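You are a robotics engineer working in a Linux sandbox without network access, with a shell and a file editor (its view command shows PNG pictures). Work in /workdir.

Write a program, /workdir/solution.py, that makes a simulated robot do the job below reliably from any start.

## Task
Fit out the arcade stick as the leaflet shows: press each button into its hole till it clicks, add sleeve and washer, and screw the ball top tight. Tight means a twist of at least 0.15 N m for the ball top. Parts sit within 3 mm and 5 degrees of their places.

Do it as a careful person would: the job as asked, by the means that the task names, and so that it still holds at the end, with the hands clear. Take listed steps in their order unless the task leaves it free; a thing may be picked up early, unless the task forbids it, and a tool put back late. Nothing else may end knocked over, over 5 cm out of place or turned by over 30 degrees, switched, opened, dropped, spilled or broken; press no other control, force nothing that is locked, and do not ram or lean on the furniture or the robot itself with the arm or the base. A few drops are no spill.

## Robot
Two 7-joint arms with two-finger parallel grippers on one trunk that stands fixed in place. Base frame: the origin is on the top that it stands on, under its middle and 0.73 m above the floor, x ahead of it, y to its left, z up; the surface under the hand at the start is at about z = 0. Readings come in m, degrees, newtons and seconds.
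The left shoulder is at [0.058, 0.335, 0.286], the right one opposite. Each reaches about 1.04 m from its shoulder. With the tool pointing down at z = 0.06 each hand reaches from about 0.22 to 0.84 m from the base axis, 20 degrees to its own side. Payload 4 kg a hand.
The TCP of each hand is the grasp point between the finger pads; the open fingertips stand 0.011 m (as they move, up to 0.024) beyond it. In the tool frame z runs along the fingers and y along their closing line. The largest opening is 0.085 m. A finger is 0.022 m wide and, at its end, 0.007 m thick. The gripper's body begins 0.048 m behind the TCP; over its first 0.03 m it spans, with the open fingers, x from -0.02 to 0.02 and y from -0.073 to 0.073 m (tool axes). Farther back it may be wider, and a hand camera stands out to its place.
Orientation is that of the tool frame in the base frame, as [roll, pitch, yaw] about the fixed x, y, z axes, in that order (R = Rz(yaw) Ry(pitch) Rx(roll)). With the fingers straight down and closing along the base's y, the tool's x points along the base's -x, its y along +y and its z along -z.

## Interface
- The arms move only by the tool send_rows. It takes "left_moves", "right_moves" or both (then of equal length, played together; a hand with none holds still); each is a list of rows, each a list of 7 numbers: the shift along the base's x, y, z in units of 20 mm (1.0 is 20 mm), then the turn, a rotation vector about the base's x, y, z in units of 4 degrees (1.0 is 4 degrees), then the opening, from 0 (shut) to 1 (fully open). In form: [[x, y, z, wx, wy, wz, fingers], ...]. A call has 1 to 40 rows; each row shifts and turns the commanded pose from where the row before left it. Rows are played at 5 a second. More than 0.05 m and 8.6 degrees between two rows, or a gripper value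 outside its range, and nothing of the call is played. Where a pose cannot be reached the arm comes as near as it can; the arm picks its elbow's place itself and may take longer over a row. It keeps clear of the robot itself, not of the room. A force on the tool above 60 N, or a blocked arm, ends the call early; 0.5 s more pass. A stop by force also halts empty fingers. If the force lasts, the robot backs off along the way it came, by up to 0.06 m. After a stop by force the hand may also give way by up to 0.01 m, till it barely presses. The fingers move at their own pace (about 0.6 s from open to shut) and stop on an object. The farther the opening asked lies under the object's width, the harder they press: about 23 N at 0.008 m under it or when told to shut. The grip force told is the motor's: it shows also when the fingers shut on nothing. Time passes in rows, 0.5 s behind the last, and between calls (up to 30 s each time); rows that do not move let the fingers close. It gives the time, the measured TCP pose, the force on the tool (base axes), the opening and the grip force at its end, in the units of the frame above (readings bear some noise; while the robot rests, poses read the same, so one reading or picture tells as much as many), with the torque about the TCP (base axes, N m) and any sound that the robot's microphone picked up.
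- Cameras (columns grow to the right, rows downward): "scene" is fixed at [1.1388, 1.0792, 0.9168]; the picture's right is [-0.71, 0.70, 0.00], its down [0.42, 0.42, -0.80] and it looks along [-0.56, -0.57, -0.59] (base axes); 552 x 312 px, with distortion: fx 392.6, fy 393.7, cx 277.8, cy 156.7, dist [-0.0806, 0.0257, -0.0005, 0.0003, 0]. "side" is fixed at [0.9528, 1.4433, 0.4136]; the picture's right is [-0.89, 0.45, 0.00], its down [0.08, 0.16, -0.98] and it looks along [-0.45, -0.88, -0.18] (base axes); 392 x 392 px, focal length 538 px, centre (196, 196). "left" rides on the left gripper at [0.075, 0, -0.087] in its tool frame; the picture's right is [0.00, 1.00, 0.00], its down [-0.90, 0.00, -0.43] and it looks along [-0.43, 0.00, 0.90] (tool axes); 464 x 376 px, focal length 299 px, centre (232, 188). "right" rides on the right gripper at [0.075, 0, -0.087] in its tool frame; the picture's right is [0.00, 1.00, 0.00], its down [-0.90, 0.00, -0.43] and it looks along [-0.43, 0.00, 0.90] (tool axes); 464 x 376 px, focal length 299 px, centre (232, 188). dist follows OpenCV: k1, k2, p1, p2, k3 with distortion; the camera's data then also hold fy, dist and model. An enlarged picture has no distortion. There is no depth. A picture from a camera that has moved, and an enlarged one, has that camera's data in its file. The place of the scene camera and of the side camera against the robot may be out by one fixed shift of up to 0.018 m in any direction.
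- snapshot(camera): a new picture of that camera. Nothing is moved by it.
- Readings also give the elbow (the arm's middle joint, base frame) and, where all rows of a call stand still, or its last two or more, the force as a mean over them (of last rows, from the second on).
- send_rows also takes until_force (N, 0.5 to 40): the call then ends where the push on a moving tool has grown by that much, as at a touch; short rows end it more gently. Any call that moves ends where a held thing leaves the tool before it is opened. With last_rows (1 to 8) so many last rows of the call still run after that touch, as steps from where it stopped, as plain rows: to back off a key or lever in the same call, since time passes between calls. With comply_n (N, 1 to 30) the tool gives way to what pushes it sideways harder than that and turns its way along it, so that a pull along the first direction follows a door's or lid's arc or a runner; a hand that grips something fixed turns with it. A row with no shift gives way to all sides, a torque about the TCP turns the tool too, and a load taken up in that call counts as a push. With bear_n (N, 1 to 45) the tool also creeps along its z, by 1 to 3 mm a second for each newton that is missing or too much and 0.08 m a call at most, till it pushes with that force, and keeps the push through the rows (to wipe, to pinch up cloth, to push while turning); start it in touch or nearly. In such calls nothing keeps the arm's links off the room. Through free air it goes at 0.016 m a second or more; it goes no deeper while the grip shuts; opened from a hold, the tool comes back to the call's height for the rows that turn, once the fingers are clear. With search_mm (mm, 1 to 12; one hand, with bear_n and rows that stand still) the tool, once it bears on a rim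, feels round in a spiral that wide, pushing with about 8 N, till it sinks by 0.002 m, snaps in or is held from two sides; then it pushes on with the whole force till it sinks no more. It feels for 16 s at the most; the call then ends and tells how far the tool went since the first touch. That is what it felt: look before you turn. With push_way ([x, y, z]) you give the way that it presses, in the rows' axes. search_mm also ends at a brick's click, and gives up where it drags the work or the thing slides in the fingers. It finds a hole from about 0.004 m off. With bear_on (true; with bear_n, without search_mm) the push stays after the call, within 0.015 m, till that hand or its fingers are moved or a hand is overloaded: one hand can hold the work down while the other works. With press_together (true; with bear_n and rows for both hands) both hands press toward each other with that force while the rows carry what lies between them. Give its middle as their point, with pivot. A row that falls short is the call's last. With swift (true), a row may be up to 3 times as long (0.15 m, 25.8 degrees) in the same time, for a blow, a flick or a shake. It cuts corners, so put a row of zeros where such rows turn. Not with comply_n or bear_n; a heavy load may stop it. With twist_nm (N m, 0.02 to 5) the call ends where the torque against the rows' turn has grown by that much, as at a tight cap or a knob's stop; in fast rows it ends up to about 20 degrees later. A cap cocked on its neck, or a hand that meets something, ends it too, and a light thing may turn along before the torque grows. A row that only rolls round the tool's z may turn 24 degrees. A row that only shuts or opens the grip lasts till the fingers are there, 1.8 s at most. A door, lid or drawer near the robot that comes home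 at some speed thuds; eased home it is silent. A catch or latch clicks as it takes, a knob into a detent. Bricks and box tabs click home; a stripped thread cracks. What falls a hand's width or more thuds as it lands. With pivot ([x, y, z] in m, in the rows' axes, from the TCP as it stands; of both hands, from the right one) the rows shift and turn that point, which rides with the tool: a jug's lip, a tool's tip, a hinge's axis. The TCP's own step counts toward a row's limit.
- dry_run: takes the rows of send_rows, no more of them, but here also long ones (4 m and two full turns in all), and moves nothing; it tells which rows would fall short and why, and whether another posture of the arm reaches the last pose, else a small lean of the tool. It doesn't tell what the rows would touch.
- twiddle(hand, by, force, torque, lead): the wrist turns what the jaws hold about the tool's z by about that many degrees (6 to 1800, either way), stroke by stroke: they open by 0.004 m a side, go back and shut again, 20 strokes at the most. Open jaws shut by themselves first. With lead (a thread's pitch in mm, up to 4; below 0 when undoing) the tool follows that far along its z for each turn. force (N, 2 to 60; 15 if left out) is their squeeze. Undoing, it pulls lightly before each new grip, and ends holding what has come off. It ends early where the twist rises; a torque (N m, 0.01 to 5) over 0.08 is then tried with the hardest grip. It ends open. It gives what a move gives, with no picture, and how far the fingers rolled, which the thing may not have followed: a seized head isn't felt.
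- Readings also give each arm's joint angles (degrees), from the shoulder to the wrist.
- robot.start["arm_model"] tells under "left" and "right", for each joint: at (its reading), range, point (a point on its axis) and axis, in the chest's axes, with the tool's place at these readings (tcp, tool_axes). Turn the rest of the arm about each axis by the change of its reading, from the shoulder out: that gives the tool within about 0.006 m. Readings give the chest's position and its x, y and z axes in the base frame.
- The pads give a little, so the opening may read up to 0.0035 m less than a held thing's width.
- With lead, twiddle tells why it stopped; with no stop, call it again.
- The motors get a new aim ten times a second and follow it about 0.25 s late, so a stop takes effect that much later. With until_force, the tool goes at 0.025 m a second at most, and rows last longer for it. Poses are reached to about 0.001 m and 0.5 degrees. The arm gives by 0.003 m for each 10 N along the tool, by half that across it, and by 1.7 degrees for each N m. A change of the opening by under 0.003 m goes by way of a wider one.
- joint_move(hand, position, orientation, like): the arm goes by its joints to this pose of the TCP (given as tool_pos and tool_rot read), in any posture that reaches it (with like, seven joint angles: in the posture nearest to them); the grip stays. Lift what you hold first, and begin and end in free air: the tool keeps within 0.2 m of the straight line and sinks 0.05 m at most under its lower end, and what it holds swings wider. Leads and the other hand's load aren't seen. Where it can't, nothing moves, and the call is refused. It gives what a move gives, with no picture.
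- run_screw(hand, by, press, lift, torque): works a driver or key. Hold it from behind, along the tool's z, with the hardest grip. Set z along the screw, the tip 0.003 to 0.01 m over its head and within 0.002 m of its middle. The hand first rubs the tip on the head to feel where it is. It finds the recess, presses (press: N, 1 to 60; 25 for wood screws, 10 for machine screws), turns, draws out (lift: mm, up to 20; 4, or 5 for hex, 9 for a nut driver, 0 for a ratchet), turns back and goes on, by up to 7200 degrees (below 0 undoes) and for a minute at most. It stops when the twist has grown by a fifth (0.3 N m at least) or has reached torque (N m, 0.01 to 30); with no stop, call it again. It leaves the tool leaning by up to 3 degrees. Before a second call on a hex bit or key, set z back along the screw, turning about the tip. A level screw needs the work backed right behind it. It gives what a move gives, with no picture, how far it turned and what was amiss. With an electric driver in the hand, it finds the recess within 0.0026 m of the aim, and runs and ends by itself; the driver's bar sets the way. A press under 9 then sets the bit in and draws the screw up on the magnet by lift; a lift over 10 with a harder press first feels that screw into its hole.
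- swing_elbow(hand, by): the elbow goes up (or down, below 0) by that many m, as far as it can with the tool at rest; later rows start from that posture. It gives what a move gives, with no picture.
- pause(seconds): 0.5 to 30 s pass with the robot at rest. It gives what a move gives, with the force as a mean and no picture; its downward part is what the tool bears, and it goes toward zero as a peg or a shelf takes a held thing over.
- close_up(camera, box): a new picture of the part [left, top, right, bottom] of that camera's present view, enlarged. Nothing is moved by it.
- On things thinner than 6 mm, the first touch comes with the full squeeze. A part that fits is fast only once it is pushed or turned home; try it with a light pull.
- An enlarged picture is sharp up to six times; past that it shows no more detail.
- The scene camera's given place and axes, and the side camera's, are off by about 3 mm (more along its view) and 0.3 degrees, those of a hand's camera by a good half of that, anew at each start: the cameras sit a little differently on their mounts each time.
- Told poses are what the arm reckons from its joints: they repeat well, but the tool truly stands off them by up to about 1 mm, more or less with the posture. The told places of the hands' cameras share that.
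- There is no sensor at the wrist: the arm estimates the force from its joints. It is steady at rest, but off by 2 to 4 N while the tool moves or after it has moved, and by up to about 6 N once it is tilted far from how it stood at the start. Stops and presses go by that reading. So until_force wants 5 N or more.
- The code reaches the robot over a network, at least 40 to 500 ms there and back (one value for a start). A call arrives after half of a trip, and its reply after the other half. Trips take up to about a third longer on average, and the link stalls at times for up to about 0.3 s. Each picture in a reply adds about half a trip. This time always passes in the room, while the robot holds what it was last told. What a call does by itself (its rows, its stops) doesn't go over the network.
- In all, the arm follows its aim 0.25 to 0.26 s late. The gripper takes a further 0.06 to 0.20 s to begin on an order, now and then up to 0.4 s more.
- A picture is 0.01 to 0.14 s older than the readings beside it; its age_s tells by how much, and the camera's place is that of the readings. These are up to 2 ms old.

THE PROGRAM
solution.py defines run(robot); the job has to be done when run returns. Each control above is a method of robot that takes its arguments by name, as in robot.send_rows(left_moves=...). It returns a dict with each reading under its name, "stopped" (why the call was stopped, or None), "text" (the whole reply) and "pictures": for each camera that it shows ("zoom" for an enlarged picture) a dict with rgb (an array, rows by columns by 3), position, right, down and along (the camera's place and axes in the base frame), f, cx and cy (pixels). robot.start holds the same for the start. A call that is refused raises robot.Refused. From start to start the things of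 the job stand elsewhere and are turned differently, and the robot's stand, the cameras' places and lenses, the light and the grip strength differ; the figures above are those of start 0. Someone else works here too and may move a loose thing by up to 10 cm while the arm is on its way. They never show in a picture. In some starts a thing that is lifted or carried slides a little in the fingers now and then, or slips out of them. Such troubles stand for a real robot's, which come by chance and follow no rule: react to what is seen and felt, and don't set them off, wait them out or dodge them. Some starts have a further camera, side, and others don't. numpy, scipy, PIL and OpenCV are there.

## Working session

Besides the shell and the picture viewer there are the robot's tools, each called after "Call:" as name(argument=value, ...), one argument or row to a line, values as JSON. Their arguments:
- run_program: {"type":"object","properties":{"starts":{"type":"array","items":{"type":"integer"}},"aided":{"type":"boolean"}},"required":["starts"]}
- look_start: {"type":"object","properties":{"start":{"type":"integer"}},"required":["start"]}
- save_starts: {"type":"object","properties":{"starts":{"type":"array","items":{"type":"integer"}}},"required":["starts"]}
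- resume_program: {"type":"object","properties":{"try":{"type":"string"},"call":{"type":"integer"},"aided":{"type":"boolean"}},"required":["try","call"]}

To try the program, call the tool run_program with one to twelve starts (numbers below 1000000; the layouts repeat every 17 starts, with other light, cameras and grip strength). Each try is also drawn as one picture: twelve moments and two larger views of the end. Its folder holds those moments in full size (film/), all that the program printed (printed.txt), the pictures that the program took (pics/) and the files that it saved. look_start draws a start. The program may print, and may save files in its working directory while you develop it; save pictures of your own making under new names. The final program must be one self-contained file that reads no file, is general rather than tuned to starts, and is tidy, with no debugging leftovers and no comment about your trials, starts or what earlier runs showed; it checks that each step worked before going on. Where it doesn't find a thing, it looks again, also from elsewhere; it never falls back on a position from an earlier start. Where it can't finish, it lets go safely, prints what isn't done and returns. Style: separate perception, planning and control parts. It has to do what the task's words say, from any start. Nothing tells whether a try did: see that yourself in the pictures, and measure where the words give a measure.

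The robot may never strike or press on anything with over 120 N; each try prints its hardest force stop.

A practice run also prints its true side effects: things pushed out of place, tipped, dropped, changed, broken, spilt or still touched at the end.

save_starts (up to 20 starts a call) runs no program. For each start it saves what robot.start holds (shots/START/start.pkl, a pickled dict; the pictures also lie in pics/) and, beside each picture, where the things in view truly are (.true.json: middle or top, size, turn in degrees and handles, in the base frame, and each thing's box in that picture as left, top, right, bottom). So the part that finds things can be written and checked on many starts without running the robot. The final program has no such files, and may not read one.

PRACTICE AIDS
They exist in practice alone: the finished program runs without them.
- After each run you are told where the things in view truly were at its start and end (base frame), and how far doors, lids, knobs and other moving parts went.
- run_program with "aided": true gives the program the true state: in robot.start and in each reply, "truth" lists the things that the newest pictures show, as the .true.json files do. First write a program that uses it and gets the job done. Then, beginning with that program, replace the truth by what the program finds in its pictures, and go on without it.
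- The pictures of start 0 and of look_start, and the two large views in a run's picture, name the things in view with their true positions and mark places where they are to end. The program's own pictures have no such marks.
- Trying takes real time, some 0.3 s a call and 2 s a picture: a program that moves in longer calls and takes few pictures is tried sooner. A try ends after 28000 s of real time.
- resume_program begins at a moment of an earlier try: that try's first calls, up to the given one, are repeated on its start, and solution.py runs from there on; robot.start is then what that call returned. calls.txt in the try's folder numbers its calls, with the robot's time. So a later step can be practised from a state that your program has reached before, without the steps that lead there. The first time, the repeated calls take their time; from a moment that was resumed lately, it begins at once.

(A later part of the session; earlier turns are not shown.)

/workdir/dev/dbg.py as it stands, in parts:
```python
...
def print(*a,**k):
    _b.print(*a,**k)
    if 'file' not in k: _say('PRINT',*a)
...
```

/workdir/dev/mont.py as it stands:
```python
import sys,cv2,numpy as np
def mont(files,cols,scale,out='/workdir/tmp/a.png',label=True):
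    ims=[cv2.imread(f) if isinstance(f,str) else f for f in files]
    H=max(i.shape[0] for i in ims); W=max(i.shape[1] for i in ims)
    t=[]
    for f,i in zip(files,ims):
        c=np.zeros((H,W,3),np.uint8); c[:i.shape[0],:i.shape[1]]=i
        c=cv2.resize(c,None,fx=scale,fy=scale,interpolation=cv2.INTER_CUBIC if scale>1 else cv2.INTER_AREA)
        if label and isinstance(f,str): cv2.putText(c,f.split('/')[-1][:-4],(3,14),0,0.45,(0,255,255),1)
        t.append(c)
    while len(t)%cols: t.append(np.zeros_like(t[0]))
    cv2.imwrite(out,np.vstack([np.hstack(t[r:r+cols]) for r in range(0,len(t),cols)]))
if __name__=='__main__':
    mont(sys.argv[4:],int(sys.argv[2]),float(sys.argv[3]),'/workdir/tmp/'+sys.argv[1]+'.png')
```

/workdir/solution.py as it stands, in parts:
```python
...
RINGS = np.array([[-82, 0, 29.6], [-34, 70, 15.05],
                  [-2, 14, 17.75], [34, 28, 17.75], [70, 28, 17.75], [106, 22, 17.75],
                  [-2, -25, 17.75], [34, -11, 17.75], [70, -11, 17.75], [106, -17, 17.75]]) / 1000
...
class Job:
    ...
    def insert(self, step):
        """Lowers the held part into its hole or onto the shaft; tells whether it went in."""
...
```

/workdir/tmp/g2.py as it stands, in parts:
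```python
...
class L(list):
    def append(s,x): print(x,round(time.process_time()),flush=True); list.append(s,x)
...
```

Call:
run_program(
  starts=[139,140,141,142,143,144,145,146,147,148,149,150],
  aided=false,
)

```text
start 139: the program ran to its end; ended at 1069 s after 532 calls; force stops 0; side effects: none; picture: runs/025_start139/film.png
truly, at the start (base frame, m): arcade stick case middle [0.513, 0.343, 0.05], turned -135.0 degrees; shaft sleeve middle [0.193, 0.023, 0.016], turned -26.0 degrees; dust washer middle [0.422, 0.146, 0.016], turned -135.0 degrees; small start button middle [0.367, 0.22, 0.022], turned -62.0 degrees; red push button middle [0.252, 0.358, 0.016], turned 35.0 degrees; yellow push button middle [0.296, 0.105, 0.022], turned 91.0 degrees; green push button middle [0.228, 0.284, 0.022], turned 109.0 degrees; blue push button middle [0.256, 0.164, 0.022], turned 120.0 degrees; white push button middle [0.34, 0.37, 0.022], turned 58.0 degrees; blue push button middle [0.351, 0.025, 0.022], turned 104.0 degrees; red push button middle [0.186, 0.367, 0.016], turned 105.0 degrees; yellow push button middle [0.414, 0.057, 0.022], turned 129.0 degrees; ball top middle [0.55, 0.191, 0.023], turned 68.0 degrees; orange t-shirt middle [0.155, -0.108, 0.032], its own corners (two of the hem, then the upper outer ends) [[0.102, -0.167, 0.001], [0.147, -0.11, 0.001], [0.259, -0.143, 0.001], [0.062, -0.092, 0.001]], the middle of its top edge [0.23, -0.065, 0.005], 20% lying open; project mat middle [0.449, 0.286, 0.008], turned -135.0 degrees
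truly, at the end (base frame, m): arcade stick case middle [0.513, 0.343, 0.05], turned -135.0 degrees; shaft sleeve middle [0.571, 0.401, 0.068], turned 59.0 degrees; dust washer middle [0.571, 0.401, 0.059], turned -107.0 degrees; small start button middle [0.586, 0.317, 0.05], turned 15.0 degrees; red push button middle [0.456, 0.301, 0.05], turned -2.0 degrees; yellow push button middle [0.509, 0.299, 0.05], turned 131.0 degrees; green push button middle [0.483, 0.274, 0.05], turned 35.0 degrees; blue push button middle [0.453, 0.252, 0.05], turned -171.0 degrees; white push button middle [0.497, 0.362, 0.05], turned 6.0 degrees; blue push button middle [0.481, 0.327, 0.05], turned 82.0 degrees; red push button middle [0.524, 0.334, 0.05], turned -10.0 degrees; yellow push button middle [0.426, 0.28, 0.05], turned 126.0 degrees; ball top middle [0.571, 0.401, 0.101], turned 62.0 degrees; orange t-shirt middle [0.155, -0.108, 0.032], its own corners (two of the hem, then the upper outer ends) [[0.102, -0.167, 0.001], [0.147, -0.11, 0.001], [0.259, -0.143, 0.001], [0.062, -0.092, 0.001]], the middle of its top edge [0.23, -0.065, 0.005], 20% lying open; project mat middle [0.449, 0.286, 0.008], turned -135.0 degrees
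Step 8 (red): the fingers did not close on the part.
The arcade stick is fitted out.

start 140: the program ran to its end; ended at 1134 s after 530 calls; force stops 0; side effects: none; picture: runs/025_start140/film.png
truly, at the start (base frame, m): arcade stick case middle [0.577, 0.303, 0.05], turned -130.0 degrees; shaft sleeve middle [0.236, -0.004, 0.022], turned 67.0 degrees; dust washer middle [0.422, 0.076, 0.016], turned -135.0 degrees; small start button middle [0.206, -0.096, 0.013], turned -62.0 degrees; red push button middle [0.197, -0.04, 0.022], turned -75.0 degrees; yellow push button middle [0.129, 0.251, 0.016], turned 36.0 degrees; green push button middle [0.35, -0.125, 0.019], turned -37.0 degrees; blue push button middle [0.321, -0.027, 0.022], turned -167.0 degrees; white push button middle [0.341, 0.314, 0.022], turned 163.0 degrees; blue push button middle [0.158, 0.102, 0.022], turned -25.0 degrees; red push button middle [0.371, -0.075, 0.022], turned 43.0 degrees; yellow push button middle [0.242, 0.141, 0.022], turned 126.0 degrees; ball top middle [0.362, 0.134, 0.023], turned -75.0 degrees; orange t-shirt middle [0.155, -0.179, 0.032], its own corners (two of the hem, then the upper outer ends) [[0.102, -0.238, 0.001], [0.147, -0.181, 0.001], [0.259, -0.213, 0.001], [0.062, -0.163, 0.001]], the middle of its top edge [0.23, -0.135, 0.005], 20% lying open; project mat middle [0.449, 0.216, 0.008], turned -135.0 degrees; arcade stick leaflet middle [0.661, 0.033, 0.133], turned -135.0 degrees
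truly, at the end (base frame, m): arcade stick case middle [0.577, 0.303, 0.05], turned -130.0 degrees; shaft sleeve middle [0.63, 0.365, 0.068], turned -170.0 degrees; dust washer middle [0.631, 0.365, 0.059], turned -68.0 degrees; small start button middle [0.652, 0.283, 0.05], turned 104.0 degrees; red push button middle [0.523, 0.257, 0.05], turned 53.0 degrees; yellow push button middle [0.495, 0.233, 0.05], turned 162.0 degrees; green push button middle [0.553, 0.231, 0.05], turned 63.0 degrees; blue push button middle [0.525, 0.208, 0.05], turned -122.0 degrees; white push button middle [0.559, 0.32, 0.05], turned -115.0 degrees; blue push button middle [0.547, 0.284, 0.05], turned 177.0 degrees; red push button middle [0.589, 0.295, 0.05], turned 141.0 degrees; yellow push button middle [0.576, 0.259, 0.05], turned -113.0 degrees; ball top middle [0.63, 0.365, 0.101], turned 7.0 degrees; orange t-shirt middle [0.155, -0.179, 0.032], its own corners (two of the hem, then the upper outer ends) [[0.102, -0.238, 0.001], [0.147, -0.181, 0.001], [0.259, -0.213, 0.001], [0.062, -0.163, 0.001]], the middle of its top edge [0.23, -0.135, 0.005], 20% lying open; project mat middle [0.449, 0.216, 0.008], turned -135.0 degrees
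Step 1 (start): the part slipped out of the fingers.
The arcade stick is fitted out.

start 141: the program ran to its end; ended at 1138 s after 570 calls; force stops 0; side effects: none; picture: runs/025_start141/film.png
truly, at the start (base frame, m): arcade stick case middle [0.54, 0.379, 0.05], turned 1.0 degrees; shaft sleeve middle [0.395, -0.023, 0.022], turned 127.0 degrees; dust washer middle [0.457, 0.111, 0.016], turned -135.0 degrees; small start button middle [0.44, 0.038, 0.022], turned 130.0 degrees; red push button middle [0.253, 0.156, 0.022], turned 32.0 degrees; yellow push button middle [0.324, 0.136, 0.022], turned 104.0 degrees; green push button middle [0.362, 0.212, 0.022], turned -39.0 degrees; blue push button middle [0.285, 0.081, 0.022], turned -79.0 degrees; white push button middle [0.204, 0.245, 0.016], turned 44.0 degrees; blue push button middle [0.144, 0.191, 0.016], turned 39.0 degrees; red push button middle [0.276, 0.252, 0.022], turned 134.0 degrees; yellow push button middle [0.338, -0.096, 0.022], turned 135.0 degrees; ball top middle [0.24, 0.016, 0.023], turned -130.0 degrees; orange t-shirt middle [0.19, -0.143, 0.032], its own corners (two of the hem, then the upper outer ends) [[0.137, -0.202, 0.001], [0.182, -0.145, 0.001], [0.294, -0.178, 0.001], [0.097, -0.128, 0.001]], the middle of its top edge [0.265, -0.1, 0.005], 20% lying open
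truly, at the end (base frame, m): arcade stick case middle [0.54, 0.38, 0.05], turned 1.0 degrees; shaft sleeve middle [0.458, 0.38, 0.067], turned -171.0 degrees; dust washer middle [0.457, 0.38, 0.058], turned -128.0 degrees; small start button middle [0.505, 0.45, 0.048], turned -176.0 degrees; red push button middle [0.61, 0.37, 0.052], turned 137.0 degrees; yellow push button middle [0.574, 0.408, 0.05], turned -166.0 degrees; green push button middle [0.61, 0.409, 0.051], turned 3.0 degrees; blue push button middle [0.646, 0.403, 0.051], turned -13.0 degrees; white push button middle [0.538, 0.355, 0.051], turned 28.0 degrees; blue push button middle [0.574, 0.37, 0.051], turned -143.0 degrees; red push button middle [0.538, 0.394, 0.05], turned -136.0 degrees; yellow push button middle [0.646, 0.364, 0.052], turned 131.0 degrees; ball top middle [0.457, 0.38, 0.1], turned -26.0 degrees; orange t-shirt middle [0.19, -0.143, 0.032], its own corners (two of the hem, then the upper outer ends) [[0.137, -0.202, 0.001], [0.182, -0.145, 0.001], [0.294, -0.178, 0.001], [0.097, -0.128, 0.001]], the middle of its top edge [0.265, -0.1, 0.005], 20% lying open; project mat middle [0.484, 0.251, 0.008], turned -135.0 degrees
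The arcade stick is fitted out.

start 142: the program ran to its end; ended at 982 s after 548 calls; force stops 0; side effects: none; picture: runs/025_start142/film.png
truly, at the start (base frame, m): arcade stick case middle [0.336, 0.356, 0.05], turned 101.0 degrees; shaft sleeve middle [0.208, -0.151, 0.022], turned -57.0 degrees; dust washer middle [0.445, 0.052, 0.016], turned -90.0 degrees; small start button middle [0.408, -0.153, 0.022], turned -127.0 degrees; red push button middle [0.501, -0.057, 0.022], turned -161.0 degrees; yellow push button middle [0.507, 0.154, 0.022], turned 108.0 degrees; green push button middle [0.437, 0.135, 0.022], turned 158.0 degrees; blue push button middle [0.246, -0.22, 0.016], turned -2.0 degrees; white push button middle [0.578, -0.105, 0.016], turned -146.0 degrees; blue push button middle [0.223, 0.146, 0.022], turned 54.0 degrees; red push button middle [0.272, -0.11, 0.022], turned 94.0 degrees; yellow push button middle [0.211, -0.08, 0.022], turned 54.0 degrees; ball top middle [0.524, -0.183, 0.023], turned 81.0 degrees; project mat middle [0.365, 0.17, 0.008], turned -90.0 degrees; arcade stick leaflet middle [0.637, 0.17, 0.133], turned -90.0 degrees; orange t-shirt middle [0.436, -0.317, 0.032], its own corners (two of the hem, then the upper outer ends) [[0.44, -0.396, 0.001], [0.432, -0.324, 0.001], [0.534, -0.268, 0.001], [0.359, -0.372, 0.001]], the middle of its top edge [0.458, -0.233, 0.005], 20% lying open
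truly, at the end (base frame, m): arcade stick case middle [0.336, 0.356, 0.05], turned 101.0 degrees; shaft sleeve middle [0.352, 0.276, 0.068], turned 44.0 degrees; dust washer middle [0.353, 0.276, 0.059], turned -84.0 degrees; small start button middle [0.274, 0.309, 0.05], turned -52.0 degrees; red push button middle [0.323, 0.351, 0.05], turned -148.0 degrees; yellow push button middle [0.332, 0.463, 0.05], turned 169.0 degrees; green push button middle [0.295, 0.419, 0.05], turned -146.0 degrees; blue push button middle [0.34, 0.391, 0.05], turned -21.0 degrees; white push button middle [0.361, 0.359, 0.05], turned -94.0 degrees; blue push button middle [0.294, 0.456, 0.05], turned 155.0 degrees; red push button middle [0.333, 0.427, 0.05], turned 163.0 degrees; yellow push button middle [0.302, 0.384, 0.05], turned 123.0 degrees; ball top middle [0.352, 0.276, 0.101], turned 39.0 degrees; orange t-shirt middle [0.436, -0.317, 0.032], its own corners (two of the hem, then the upper outer ends) [[0.44, -0.396, 0.001], [0.432, -0.324, 0.001], [0.534, -0.268, 0.001], [0.359, -0.372, 0.001]], the middle of its top edge [0.458, -0.233, 0.005], 20% lying open
Step 2 (red): the fingers did not close on the part.
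The arcade stick is fitted out.

start 143: the program ran to its end; ended at 1043 s after 568 calls; force stops 0; side effects: none; picture: runs/025_start143/film.png
truly, at the start (base frame, m): arcade stick case middle [0.561, 0.286, 0.05], turned -145.0 degrees; shaft sleeve middle [0.414, 0.031, 0.022], turned 44.0 degrees; dust washer middle [0.422, 0.076, 0.016], turned -135.0 degrees; small start button middle [0.332, 0.095, 0.022], turned 161.0 degrees; red push button middle [0.209, 0.062, 0.022], turned 73.0 degrees; yellow push button middle [0.293, 0.163, 0.022], turned -141.0 degrees; green push button middle [0.325, 0.303, 0.022], turned 16.0 degrees; blue push button middle [0.195, 0.287, 0.016], turned -82.0 degrees; white push button middle [0.142, 0.111, 0.022], turned 114.0 degrees; blue push button middle [0.302, -0.033, 0.022], turned 46.0 degrees; red push button middle [0.223, 0.145, 0.022], turned 98.0 degrees; yellow push button middle [0.366, -0.063, 0.022], turned 38.0 degrees; ball top middle [0.163, 0.211, 0.016], turned 57.0 degrees; orange t-shirt middle [0.155, -0.179, 0.032], its own corners (two of the hem, then the upper outer ends) [[0.102, -0.238, 0.001], [0.147, -0.181, 0.001], [0.259, -0.213, 0.001], [0.062, -0.163, 0.001]], the middle of its top edge [0.23, -0.135, 0.005], 20% lying open; project mat middle [0.449, 0.216, 0.008], turned -135.0 degrees; arcade stick leaflet middle [0.644, 0.015, 0.133], turned -135.0 degrees
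truly, at the end (base frame, m): arcade stick case middle [0.561, 0.286, 0.05], turned -145.0 degrees; shaft sleeve middle [0.628, 0.334, 0.068], turned 77.0 degrees; dust washer middle [0.628, 0.334, 0.059], turned -77.0 degrees; small start button middle [0.629, 0.248, 0.05], turned -133.0 degrees; red push button middle [0.497, 0.256, 0.05], turned 105.0 degrees; yellow push button middle [0.549, 0.244, 0.05], turned -138.0 degrees; green push button middle [0.519, 0.224, 0.05], turned -10.0 degrees; blue push button middle [0.486, 0.208, 0.05], turned -71.0 degrees; white push button middle [0.548, 0.308, 0.05], turned -90.0 degrees; blue push button middle [0.527, 0.276, 0.05], turned 94.0 degrees; red push button middle [0.57, 0.276, 0.05], turned 124.0 degrees; yellow push button middle [0.464, 0.24, 0.05], turned 1.0 degrees; ball top middle [0.628, 0.333, 0.101], turned -28.0 degrees; orange t-shirt middle [0.155, -0.179, 0.032], its own corners (two of the hem, then the upper outer ends) [[0.102, -0.238, 0.001], [0.147, -0.181, 0.001], [0.259, -0.213, 0.001], [0.062, -0.163, 0.001]], the middle of its top edge [0.23, -0.135, 0.005], 20% lying open; project mat middle [0.449, 0.216, 0.008], turned -135.0 degrees
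Step 9 (yellow): the fingers did not close on the part.
The arcade stick is fitted out.

start 144: the program ran to its end; ended at 852 s after 472 calls; force stops 0; side effects: none; picture: runs/025_start144/film.png
truly, at the start (base frame, m): arcade stick case middle [0.504, 0.362, 0.05], turned -117.0 degrees; shaft sleeve middle [0.226, 0.338, 0.016], turned 85.0 degrees; dust washer middle [0.457, 0.111, 0.016], turned -135.0 degrees; small start button middle [0.419, -0.094, 0.016], turned 40.0 degrees; red push button middle [0.249, 0.124, 0.022], turned -21.0 degrees; yellow push button middle [0.185, 0.156, 0.022], turned 174.0 degrees; green push button middle [0.361, 0.105, 0.022], turned -80.0 degrees; blue push button middle [0.192, 0.306, 0.016], turned -114.0 degrees; white push button middle [0.335, 0.233, 0.022], turned 154.0 degrees; blue push button middle [0.458, 0.03, 0.022], turned 80.0 degrees; red push button middle [0.38, 0.181, 0.022], turned -3.0 degrees; yellow push button middle [0.375, -0.023, 0.022], turned 3.0 degrees; ball top middle [0.193, 0.042, 0.023], turned -33.0 degrees; project mat middle [0.484, 0.251, 0.008], turned -135.0 degrees; orange t-shirt middle [0.19, -0.143, 0.032], its own corners (two of the hem, then the upper outer ends) [[0.137, -0.202, 0.001], [0.182, -0.145, 0.001], [0.294, -0.178, 0.001], [0.097, -0.128, 0.001]], the middle of its top edge [0.265, -0.1, 0.005], 20% lying open; arcade stick leaflet middle [0.676, 0.059, 0.133], turned -135.0 degrees
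truly, at the end (base frame, m): arcade stick case middle [0.503, 0.363, 0.05], turned -116.0 degrees; shaft sleeve middle [0.539, 0.437, 0.067], turned 131.0 degrees; dust washer middle [0.539, 0.437, 0.058], turned -96.0 degrees; small start button middle [0.581, 0.362, 0.051], turned 36.0 degrees; red push button middle [0.462, 0.305, 0.051], turned 65.0 degrees; yellow push button middle [0.513, 0.32, 0.051], turned -82.0 degrees; green push button middle [0.497, 0.288, 0.052], turned -70.0 degrees; blue push button middle [0.476, 0.258, 0.052], turned -86.0 degrees; white push button middle [0.482, 0.376, 0.05], turned 166.0 degrees; blue push button middle [0.478, 0.337, 0.05], turned 105.0 degrees; red push button middle [0.517, 0.358, 0.05], turned 30.0 degrees; yellow push button middle [0.441, 0.275, 0.051], turned -3.0 degrees; ball top middle [0.539, 0.437, 0.1], turned 15.0 degrees; orange t-shirt middle [0.19, -0.143, 0.032], its own corners (two of the hem, then the upper outer ends) [[0.137, -0.202, 0.001], [0.182, -0.145, 0.001], [0.294, -0.178, 0.001], [0.097, -0.128, 0.001]], the middle of its top edge [0.265, -0.1, 0.005], 20% lying open; project mat middle [0.484, 0.251, 0.008], turned -135.0 degrees
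The arcade stick is fitted out.

start 145: the program ran to its end; ended at 909 s after 474 calls; force stops 0; side effects: none; picture: runs/025_start145/film.png
truly, at the start (base frame, m): arcade stick case middle [0.514, 0.359, 0.05], turned -147.0 degrees; shaft sleeve middle [0.107, 0.07, 0.022], turned 100.0 degrees; dust washer middle [0.422, 0.076, 0.016], turned -135.0 degrees; small start button middle [0.402, -0.004, 0.022], turned 167.0 degrees; red push button middle [0.2, -0.009, 0.022], turned 51.0 degrees; yellow push button middle [0.359, 0.086, 0.022], turned 52.0 degrees; green push button middle [0.227, 0.122, 0.022], turned -130.0 degrees; blue push button middle [0.292, 0.218, 0.022], turned 53.0 degrees; white push button middle [0.203, 0.217, 0.019], turned 114.0 degrees; blue push button middle [0.311, 0.163, 0.022], turned 40.0 degrees; red push button middle [0.221, 0.333, 0.016], turned 16.0 degrees; yellow push button middle [0.346, -0.106, 0.022], turned 87.0 degrees; ball top middle [0.292, 0.097, 0.023], turned 48.0 degrees; orange t-shirt middle [0.155, -0.179, 0.032], its own corners (two of the hem, then the upper outer ends) [[0.102, -0.238, 0.001], [0.147, -0.181, 0.001], [0.259, -0.213, 0.001], [0.062, -0.163, 0.001]], the middle of its top edge [0.23, -0.135, 0.005], 20% lying open; arcade stick leaflet middle [0.654, 0.024, 0.133], turned -135.0 degrees; project mat middle [0.449, 0.216, 0.008], turned -135.0 degrees
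truly, at the end (base frame, m): arcade stick case middle [0.514, 0.358, 0.05], turned -147.0 degrees; shaft sleeve middle [0.583, 0.403, 0.068], turned -91.0 degrees; dust washer middle [0.583, 0.404, 0.059], turned -42.0 degrees; small start button middle [0.581, 0.318, 0.05], turned 159.0 degrees; red push button middle [0.45, 0.329, 0.05], turned 98.0 degrees; yellow push button middle [0.501, 0.316, 0.05], turned 127.0 degrees; green push button middle [0.471, 0.297, 0.05], turned -102.0 degrees; blue push button middle [0.437, 0.282, 0.05], turned 57.0 degrees; white push button middle [0.502, 0.38, 0.05], turned -122.0 degrees; blue push button middle [0.48, 0.349, 0.05], turned 109.0 degrees; red push button middle [0.524, 0.348, 0.05], turned 92.0 degrees; yellow push button middle [0.416, 0.315, 0.05], turned 169.0 degrees; ball top middle [0.583, 0.403, 0.101], turned 62.0 degrees; orange t-shirt middle [0.155, -0.179, 0.032], its own corners (two of the hem, then the upper outer ends) [[0.102, -0.238, 0.001], [0.147, -0.181, 0.001], [0.259, -0.213, 0.001], [0.062, -0.163, 0.001]], the middle of its top edge [0.23, -0.135, 0.005], 20% lying open; project mat middle [0.449, 0.216, 0.008], turned -135.0 degrees
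The arcade stick is fitted out.

start 146: the program ran to its end; ended at 1159 s after 606 calls; force stops 0; side effects: none; picture: runs/025_start146/film.png
truly, at the start (base frame, m): arcade stick case middle [0.302, 0.568, 0.05], turned 9.0 degrees; shaft sleeve middle [0.192, 0.427, 0.022], turned -15.0 degrees; dust washer middle [0.395, 0.302, 0.016], turned -90.0 degrees; small start button middle [-0.001, 0.252, 0.016], turned 11.0 degrees; red push button middle [0.194, 0.167, 0.022], turned 80.0 degrees; yellow push button middle [0.174, 0.092, 0.022], turned 172.0 degrees; green push button middle [0.34, 0.289, 0.022], turned -108.0 degrees; blue push button middle [0.383, 0.405, 0.022], turned 152.0 degrees; white push button middle [0.276, 0.316, 0.022], turned 35.0 degrees; blue push button middle [0.337, 0.178, 0.022], turned -38.0 degrees; red push button middle [0.515, 0.148, 0.016], turned 74.0 degrees; yellow push button middle [0.177, 0.24, 0.022], turned -174.0 degrees; ball top middle [0.25, 0.235, 0.023], turned -68.0 degrees; orange t-shirt middle [0.386, -0.067, 0.032], its own corners (two of the hem, then the upper outer ends) [[0.39, -0.146, 0.001], [0.382, -0.074, 0.001], [0.484, -0.018, 0.001], [0.309, -0.122, 0.001]], the middle of its top edge [0.408, 0.017, 0.005], 20% lying open; arcade stick leaflet middle [0.587, 0.42, 0.133], turned -90.0 degrees; project mat middle [0.315, 0.42, 0.008], turned -90.0 degrees
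truly, at the end (base frame, m): arcade stick case middle [0.302, 0.568, 0.05], turned 9.0 degrees; shaft sleeve middle [0.221, 0.555, 0.068], turned -174.0 degrees; dust washer middle [0.222, 0.555, 0.059], turned -83.0 degrees; small start button middle [0.257, 0.632, 0.05], turned 131.0 degrees; red push button middle [0.298, 0.581, 0.05], turned 154.0 degrees; yellow push button middle [0.409, 0.568, 0.05], turned -86.0 degrees; green push button middle [0.367, 0.606, 0.05], turned -76.0 degrees; blue push button middle [0.403, 0.606, 0.05], turned -168.0 degrees; white push button middle [0.304, 0.543, 0.05], turned 98.0 degrees; blue push button middle [0.337, 0.562, 0.05], turned -6.0 degrees; red push button middle [0.373, 0.568, 0.05], turned 41.0 degrees; yellow push button middle [0.331, 0.601, 0.05], turned -80.0 degrees; ball top middle [0.221, 0.555, 0.101], turned -24.0 degrees; orange t-shirt middle [0.386, -0.067, 0.032], its own corners (two of the hem, then the upper outer ends) [[0.39, -0.146, 0.001], [0.382, -0.074, 0.001], [0.484, -0.018, 0.001], [0.309, -0.122, 0.001]], the middle of its top edge [0.408, 0.017, 0.005], 20% lying open; project mat middle [0.315, 0.42, 0.008], turned -90.0 degrees
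Step 3 (yellow): the fingers did not close on the part.
The arcade stick is fitted out.

start 147: the program ran to its end; ended at 1020 s after 469 calls; force stops 0; side effects: none; picture: runs/025_start147/film.png
truly, at the start (base frame, m): arcade stick case middle [0.32, 0.23, 0.05], turned -7.0 degrees; shaft sleeve middle [0.414, -0.17, 0.022], turned -45.0 degrees; dust washer middle [0.445, -0.048, 0.016], turned -90.0 degrees; small start button middle [0.468, -0.272, 0.022], turned 47.0 degrees; red push button middle [0.148, -0.199, 0.016], turned 88.0 degrees; yellow push button middle [0.522, -0.285, 0.022], turned -127.0 degrees; green push button middle [0.387, -0.26, 0.022], turned 24.0 degrees; blue push button middle [0.223, -0.055, 0.022], turned 169.0 degrees; white push button middle [0.333, -0.041, 0.022], turned 117.0 degrees; blue push button middle [0.21, -0.217, 0.022], turned 8.0 degrees; red push button middle [0.216, -0.112, 0.022], turned 30.0 degrees; yellow push button middle [0.313, -0.172, 0.022], turned 84.0 degrees; ball top middle [0.518, -0.178, 0.023], turned 113.0 degrees; arcade stick leaflet middle [0.637, 0.07, 0.133], turned -90.0 degrees; project mat middle [0.365, 0.07, 0.008], turned -90.0 degrees; orange t-shirt middle [0.436, -0.417, 0.032], its own corners (two of the hem, then the upper outer ends) [[0.44, -0.496, 0.001], [0.432, -0.424, 0.001], [0.534, -0.368, 0.001], [0.359, -0.472, 0.001]], the middle of its top edge [0.458, -0.333, 0.005], 20% lying open
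truly, at the end (base frame, m): arcade stick case middle [0.32, 0.23, 0.05], turned -7.0 degrees; shaft sleeve middle [0.238, 0.24, 0.067], turned 43.0 degrees; dust washer middle [0.238, 0.241, 0.058], turned -135.0 degrees; small start button middle [0.295, 0.304, 0.051], turned -27.0 degrees; red push button middle [0.388, 0.21, 0.051], turned 142.0 degrees; yellow push button middle [0.357, 0.253, 0.051], turned 165.0 degrees; green push button middle [0.393, 0.249, 0.052], turned 60.0 degrees; blue push button middle [0.428, 0.238, 0.052], turned -152.0 degrees; white push button middle [0.315, 0.205, 0.05], turned 113.0 degrees; blue push button middle [0.352, 0.215, 0.05], turned 147.0 degrees; red push button middle [0.32, 0.244, 0.05], turned 56.0 degrees; yellow push button middle [0.423, 0.2, 0.051], turned 103.0 degrees; ball top middle [0.238, 0.239, 0.1], turned -56.0 degrees; orange t-shirt middle [0.436, -0.417, 0.032], its own corners (two of the hem, then the upper outer ends) [[0.44, -0.496, 0.001], [0.432, -0.424, 0.001], [0.534, -0.368, 0.001], [0.359, -0.472, 0.001]], the middle of its top edge [0.458, -0.333, 0.005], 20% lying open; wiring chart middle [0.389, -0.92, 0.133], turned -90.0 degrees
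The arcade stick is fitted out.

start 148: the program ran to its end; ended at 1166 s after 578 calls; force stops 0; side effects: none; picture: runs/025_start148/film.png
truly, at the start (base frame, m): arcade stick case middle [0.294, 0.284, 0.05], turned 42.0 degrees; shaft sleeve middle [0.228, -0.105, 0.022], turned -88.0 degrees; dust washer middle [0.445, 0.052, 0.016], turned -90.0 degrees; small start button middle [0.192, -0.05, 0.016], turned 104.0 degrees; red push button middle [0.496, -0.108, 0.022], turned -74.0 degrees; yellow push button middle [0.37, -0.102, 0.022], turned -178.0 degrees; green push button middle [0.196, -0.234, 0.016], turned -120.0 degrees; blue push button middle [0.302, -0.09, 0.022], turned 80.0 degrees; white push button middle [0.219, 0.009, 0.022], turned -82.0 degrees; blue push button middle [0.422, -0.126, 0.022], turned -24.0 degrees; red push button middle [0.136, -0.113, 0.016], turned -110.0 degrees; yellow push button middle [0.477, -0.162, 0.022], turned -80.0 degrees; ball top middle [0.401, -0.008, 0.023], turned 27.0 degrees; arcade stick leaflet middle [0.645, 0.161, 0.133], turned -90.0 degrees; project mat middle [0.365, 0.17, 0.008], turned -90.0 degrees; orange t-shirt middle [0.436, -0.317, 0.032], its own corners (two of the hem, then the upper outer ends) [[0.44, -0.396, 0.001], [0.432, -0.324, 0.001], [0.534, -0.268, 0.001], [0.359, -0.372, 0.001]], the middle of its top edge [0.458, -0.233, 0.005], 20% lying open
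truly, at the end (base frame, m): arcade stick case middle [0.293, 0.285, 0.05], turned 42.0 degrees; shaft sleeve middle [0.23, 0.23, 0.067], turned 157.0 degrees; dust washer middle [0.231, 0.231, 0.058], turned -178.0 degrees; small start button middle [0.221, 0.314, 0.048], turned 91.0 degrees; red push button middle [0.353, 0.323, 0.052], turned 14.0 degrees; yellow push button middle [0.3, 0.328, 0.05], turned 114.0 degrees; green push button middle [0.327, 0.352, 0.051], turned -28.0 degrees; blue push button middle [0.358, 0.371, 0.051], turned 125.0 degrees; white push button middle [0.308, 0.264, 0.051], turned 6.0 degrees; blue push button middle [0.326, 0.299, 0.051], turned 137.0 degrees; red push button middle [0.282, 0.294, 0.05], turned 30.0 degrees; yellow push button middle [0.383, 0.342, 0.052], turned -49.0 degrees; ball top middle [0.23, 0.231, 0.099], turned 130.0 degrees; orange t-shirt middle [0.436, -0.317, 0.032], its own corners (two of the hem, then the upper outer ends) [[0.44, -0.396, 0.001], [0.432, -0.324, 0.001], [0.534, -0.268, 0.001], [0.359, -0.372, 0.001]], the middle of its top edge [0.458, -0.233, 0.005], 20% lying open; wiring chart middle [0.389, -0.82, 0.133], turned -90.0 degrees
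Step 4 (green): the part slipped out of the fingers.
Step 8 (red): the part slipped out of the fingers.
The arcade stick is fitted out.

start 149: the program ran to its end; ended at 856 s after 513 calls; force stops 0; side effects: none; picture: runs/025_start149/film.png
truly, at the start (base frame, m): arcade stick case middle [0.444, 0.298, 0.05], turned -61.0 degrees; shaft sleeve middle [0.448, 0.045, 0.022], turned 60.0 degrees; dust washer middle [0.422, 0.076, 0.016], turned -135.0 degrees; small start button middle [0.303, 0.197, 0.022], turned -135.0 degrees; red push button middle [0.18, 0.112, 0.022], turned 105.0 degrees; yellow push button middle [0.268, 0.118, 0.022], turned -147.0 degrees; green push button middle [0.22, 0.074, 0.022], turned 48.0 degrees; blue push button middle [0.293, 0.052, 0.022], turned -70.0 degrees; white push button middle [0.361, -0.045, 0.022], turned 92.0 degrees; blue push button middle [0.15, 0.304, 0.016], turned -120.0 degrees; red push button middle [0.321, -0.103, 0.022], turned -118.0 degrees; yellow push button middle [0.14, -0.001, 0.019], turned 163.0 degrees; ball top middle [0.257, 0.218, 0.023], turned -38.0 degrees; orange t-shirt middle [0.155, -0.179, 0.032], its own corners (two of the hem, then the upper outer ends) [[0.102, -0.238, 0.001], [0.147, -0.181, 0.001], [0.259, -0.213, 0.001], [0.062, -0.163, 0.001]], the middle of its top edge [0.23, -0.135, 0.005], 20% lying open; project mat middle [0.449, 0.216, 0.008], turned -135.0 degrees; arcade stick leaflet middle [0.641, 0.024, 0.133], turned -135.0 degrees
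truly, at the end (base frame, m): arcade stick case middle [0.443, 0.298, 0.05], turned -61.0 degrees; shaft sleeve middle [0.403, 0.37, 0.067], turned 140.0 degrees; dust washer middle [0.402, 0.37, 0.058], turned -35.0 degrees; small start button middle [0.488, 0.362, 0.051], turned -104.0 degrees; red push button middle [0.454, 0.307, 0.05], turned -137.0 degrees; yellow push button middle [0.484, 0.282, 0.051], turned -51.0 degrees; green push button middle [0.501, 0.25, 0.052], turned 134.0 degrees; blue push button middle [0.514, 0.216, 0.052], turned -31.0 degrees; white push button middle [0.42, 0.288, 0.05], turned -169.0 degrees; blue push button middle [0.45, 0.263, 0.05], turned 174.0 degrees; red push button middle [0.467, 0.232, 0.051], turned -62.0 degrees; yellow push button middle [0.48, 0.197, 0.051], turned -168.0 degrees; ball top middle [0.402, 0.37, 0.1], turned -58.0 degrees; orange t-shirt middle [0.155, -0.179, 0.032], its own corners (two of the hem, then the upper outer ends) [[0.102, -0.238, 0.001], [0.147, -0.181, 0.001], [0.259, -0.213, 0.001], [0.062, -0.163, 0.001]], the middle of its top edge [0.23, -0.135, 0.005], 20% lying open; project mat middle [0.449, 0.216, 0.008], turned -135.0 degrees
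The arcade stick is fitted out.

start 150: the program ran to its end; ended at 949 s after 539 calls; force stops 0; side effects: none; picture: runs/025_start150/film.png
truly, at the start (base frame, m): arcade stick case middle [0.518, 0.378, 0.05], turned 176.0 degrees; shaft sleeve middle [0.195, 0.146, 0.022], turned 79.0 degrees; dust washer middle [0.422, 0.076, 0.016], turned -135.0 degrees; small start button middle [0.089, 0.007, 0.013], turned -30.0 degrees; red push button middle [0.1, 0.224, 0.016], turned -82.0 degrees; yellow push button middle [0.191, 0.262, 0.016], turned 153.0 degrees; green push button middle [0.377, -0.049, 0.022], turned 94.0 degrees; blue push button middle [0.178, 0.098, 0.022], turned 167.0 degrees; white push button middle [0.26, -0.014, 0.022], turned -128.0 degrees; blue push button middle [0.24, 0.201, 0.022], turned 59.0 degrees; red push button middle [0.385, 0.127, 0.022], turned 16.0 degrees; yellow push button middle [0.247, 0.089, 0.022], turned 30.0 degrees; ball top middle [0.322, 0.266, 0.023], turned -83.0 degrees; orange t-shirt middle [0.155, -0.179, 0.032], its own corners (two of the hem, then the upper outer ends) [[0.102, -0.238, 0.001], [0.147, -0.181, 0.001], [0.259, -0.213, 0.001], [0.062, -0.163, 0.001]], the middle of its top edge [0.23, -0.135, 0.005], 20% lying open; project mat middle [0.449, 0.216, 0.008], turned -135.0 degrees
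truly, at the end (base frame, m): arcade stick case middle [0.518, 0.377, 0.05], turned 176.0 degrees; shaft sleeve middle [0.6, 0.371, 0.068], turned -160.0 degrees; dust washer middle [0.599, 0.371, 0.059], turned -63.0 degrees; small start button middle [0.546, 0.305, 0.05], turned 107.0 degrees; red push button middle [0.449, 0.394, 0.05], turned -10.0 degrees; yellow push button middle [0.413, 0.402, 0.05], turned -160.0 degrees; green push button middle [0.446, 0.355, 0.05], turned 121.0 degrees; blue push button middle [0.485, 0.391, 0.05], turned -57.0 degrees; white push button middle [0.522, 0.402, 0.05], turned -33.0 degrees; blue push button middle [0.41, 0.364, 0.05], turned 94.0 degrees; red push button middle [0.519, 0.363, 0.05], turned 89.0 degrees; yellow push button middle [0.482, 0.352, 0.05], turned 81.0 degrees; ball top middle [0.599, 0.371, 0.101], turned -93.0 degrees; orange t-shirt middle [0.155, -0.179, 0.032], its own corners (two of the hem, then the upper outer ends) [[0.102, -0.238, 0.001], [0.147, -0.181, 0.001], [0.259, -0.213, 0.001], [0.062, -0.163, 0.001]], the middle of its top edge [0.23, -0.135, 0.005], 20% lying open; project mat middle [0.449, 0.216, 0.008], turned -135.0 degrees
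Step 4 (green): the fingers did not close on the part.
The arcade stick is fitted out.
```

```bash
cd /workdir && cat > tmp/chk2.py <<'EOF'
import numpy as np, sys
sys.dont_write_bytecode=True
sys.path.insert(0,'/workdir')
import solution as S
K="sleeve washer start red yellow green blue white blue red yellow ball".split()
D={
139:((513,343),-135,[571,401,571,401,586,317,456,301,509,299,483,274,453,252,497,362,481,327,524,334,426,280,571,401]),
140:((577,303),-130,[630,365,631,365,652,283,523,257,495,233,553,231,525,208,559,320,547,284,589,295,576,259,630,365]),
141:((540,380),1,[458,380,457,380,505,450,610,370,574,408,610,409,646,403,538,355,574,370,538,394,646,364,457,380]),
142:((336,356),101,[352,276,353,276,274,309,323,351,332,463,295,419,340,391,361,359,294,456,333,427,302,384,352,276]),
143:((561,286),-145,[628,334,628,334,629,248,497,256,549,244,519,224,486,208,548,308,527,276,570,276,464,240,628,333]),
144:((503,363),-116,[539,437,539,437,581,362,462,305,513,320,497,288,476,258,482,376,478,337,517,358,441,275,539,437]),
145:((514,358),-147,[583,403,583,404,581,318,450,329,501,316,471,297,437,282,502,380,480,349,524,348,416,315,583,403]),
146:((302,568),9,[221,555,222,555,257,632,298,581,409,568,367,606,403,606,304,543,337,562,373,568,331,601,221,555]),
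147:((320,230),-7,[238,240,238,241,295,304,388,210,357,253,393,249,428,238,315,205,352,215,320,244,423,200,238,239]),
148:((293,285),42,[230,230,231,231,221,314,353,323,300,328,327,352,358,371,308,264,326,299,282,294,383,342,230,231]),
149:((443,298),-61,[403,370,402,370,488,362,454,307,484,282,501,250,514,216,420,288,450,263,467,232,480,197,402,370]),
150:((518,377),176,[600,371,599,371,546,305,449,394,413,402,446,355,485,391,522,402,410,364,519,363,482,352,599,371]),
}
for s,(c,a,xy) in D.items():
    xy=np.reshape(xy,(12,2)); a=np.radians(a); R=np.array([[np.cos(a),-np.sin(a)],[np.sin(a),np.cos(a)]])
    e=[min(np.linalg.norm(p-(np.array(c)+R@S.RINGS[r,:2]*1000)) for kk,p in zip(K,xy) if kk==k) for k,r,_ in S.STEPS]
    print(s,'max mm',round(max(e),1))
EOF
python3 tmp/chk2.py
for s in $(seq 139 150); do echo -n "$s twiddles (s): "; awk '{d=$2-p; p=$2; if($4=="twiddle") printf "%.1f ", d}' runs/025_start$s/calls.txt; echo; done
python3 - <<'EOF'
import glob,cv2,sys,os
sys.path.insert(0,'/workdir/dev')
from mont import mont
ims=[]
for s in range(139,151):
    f=[f for f in sorted(glob.glob(f'runs/025_start{s}/pics/*.png')) if 'zoom' not in f][-1]
    im=cv2.imread(f); cv2.putText(im,str(s),(5,20),0,0.7,(0,255,255),2); ims.append(im)
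mont(ims,4,1.0,'tmp/a.png')
EOF
cmp solution.py runs/025_start150/solution.py && echo "solution.py is the file that ran"; python3 dev/lint.py
```

```text
139 max mm 0.8
140 max mm 1.5
141 max mm 1.8
142 max mm 1.4
143 max mm 1.3
144 max mm 0.9
145 max mm 1.4
146 max mm 1.0
147 max mm 1.2
148 max mm 2.2
149 max mm 1.3
150 max mm 1.7
139 twiddles (s): 63.5 63.8 12.2 
140 twiddles (s): 66.4 54.7 12.1 
141 twiddles (s): 66.6 51.1 12.0 
142 twiddles (s): 62.0 68.5 11.7 
143 twiddles (s): 59.7 69.3 11.8 
144 twiddles (s): 63.9 66.1 11.8 
145 twiddles (s): 63.1 64.2 11.8 
146 twiddles (s): 67.3 54.4 11.8 
147 twiddles (s): 65.9 55.5 12.1 
148 twiddles (s): 64.8 68.0 11.9 
149 twiddles (s): 63.1 65.4 11.6 
150 twiddles (s): 64.4 56.9 11.7 
solution.py is the file that ran
once: []
undefined: set()
long: [] lines 2441
```

View /workdir/tmp/a.png

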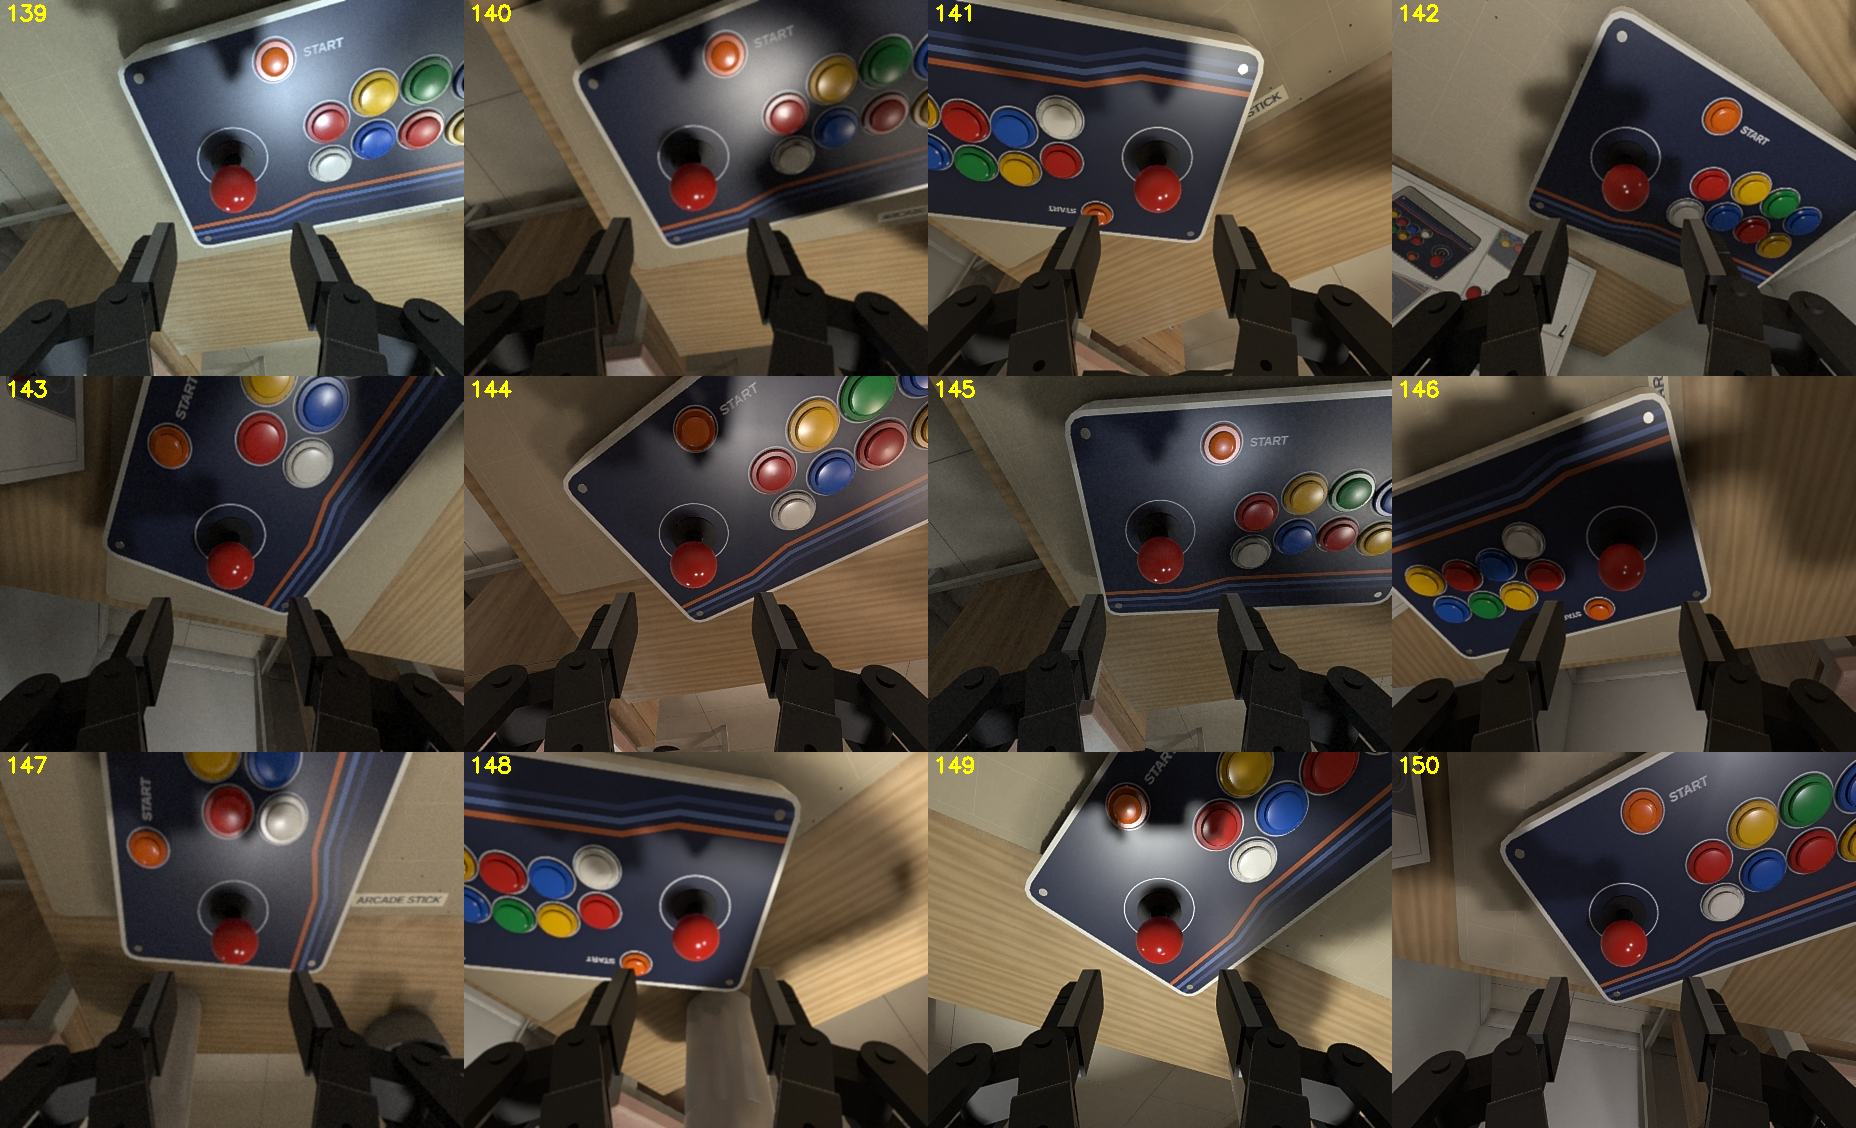

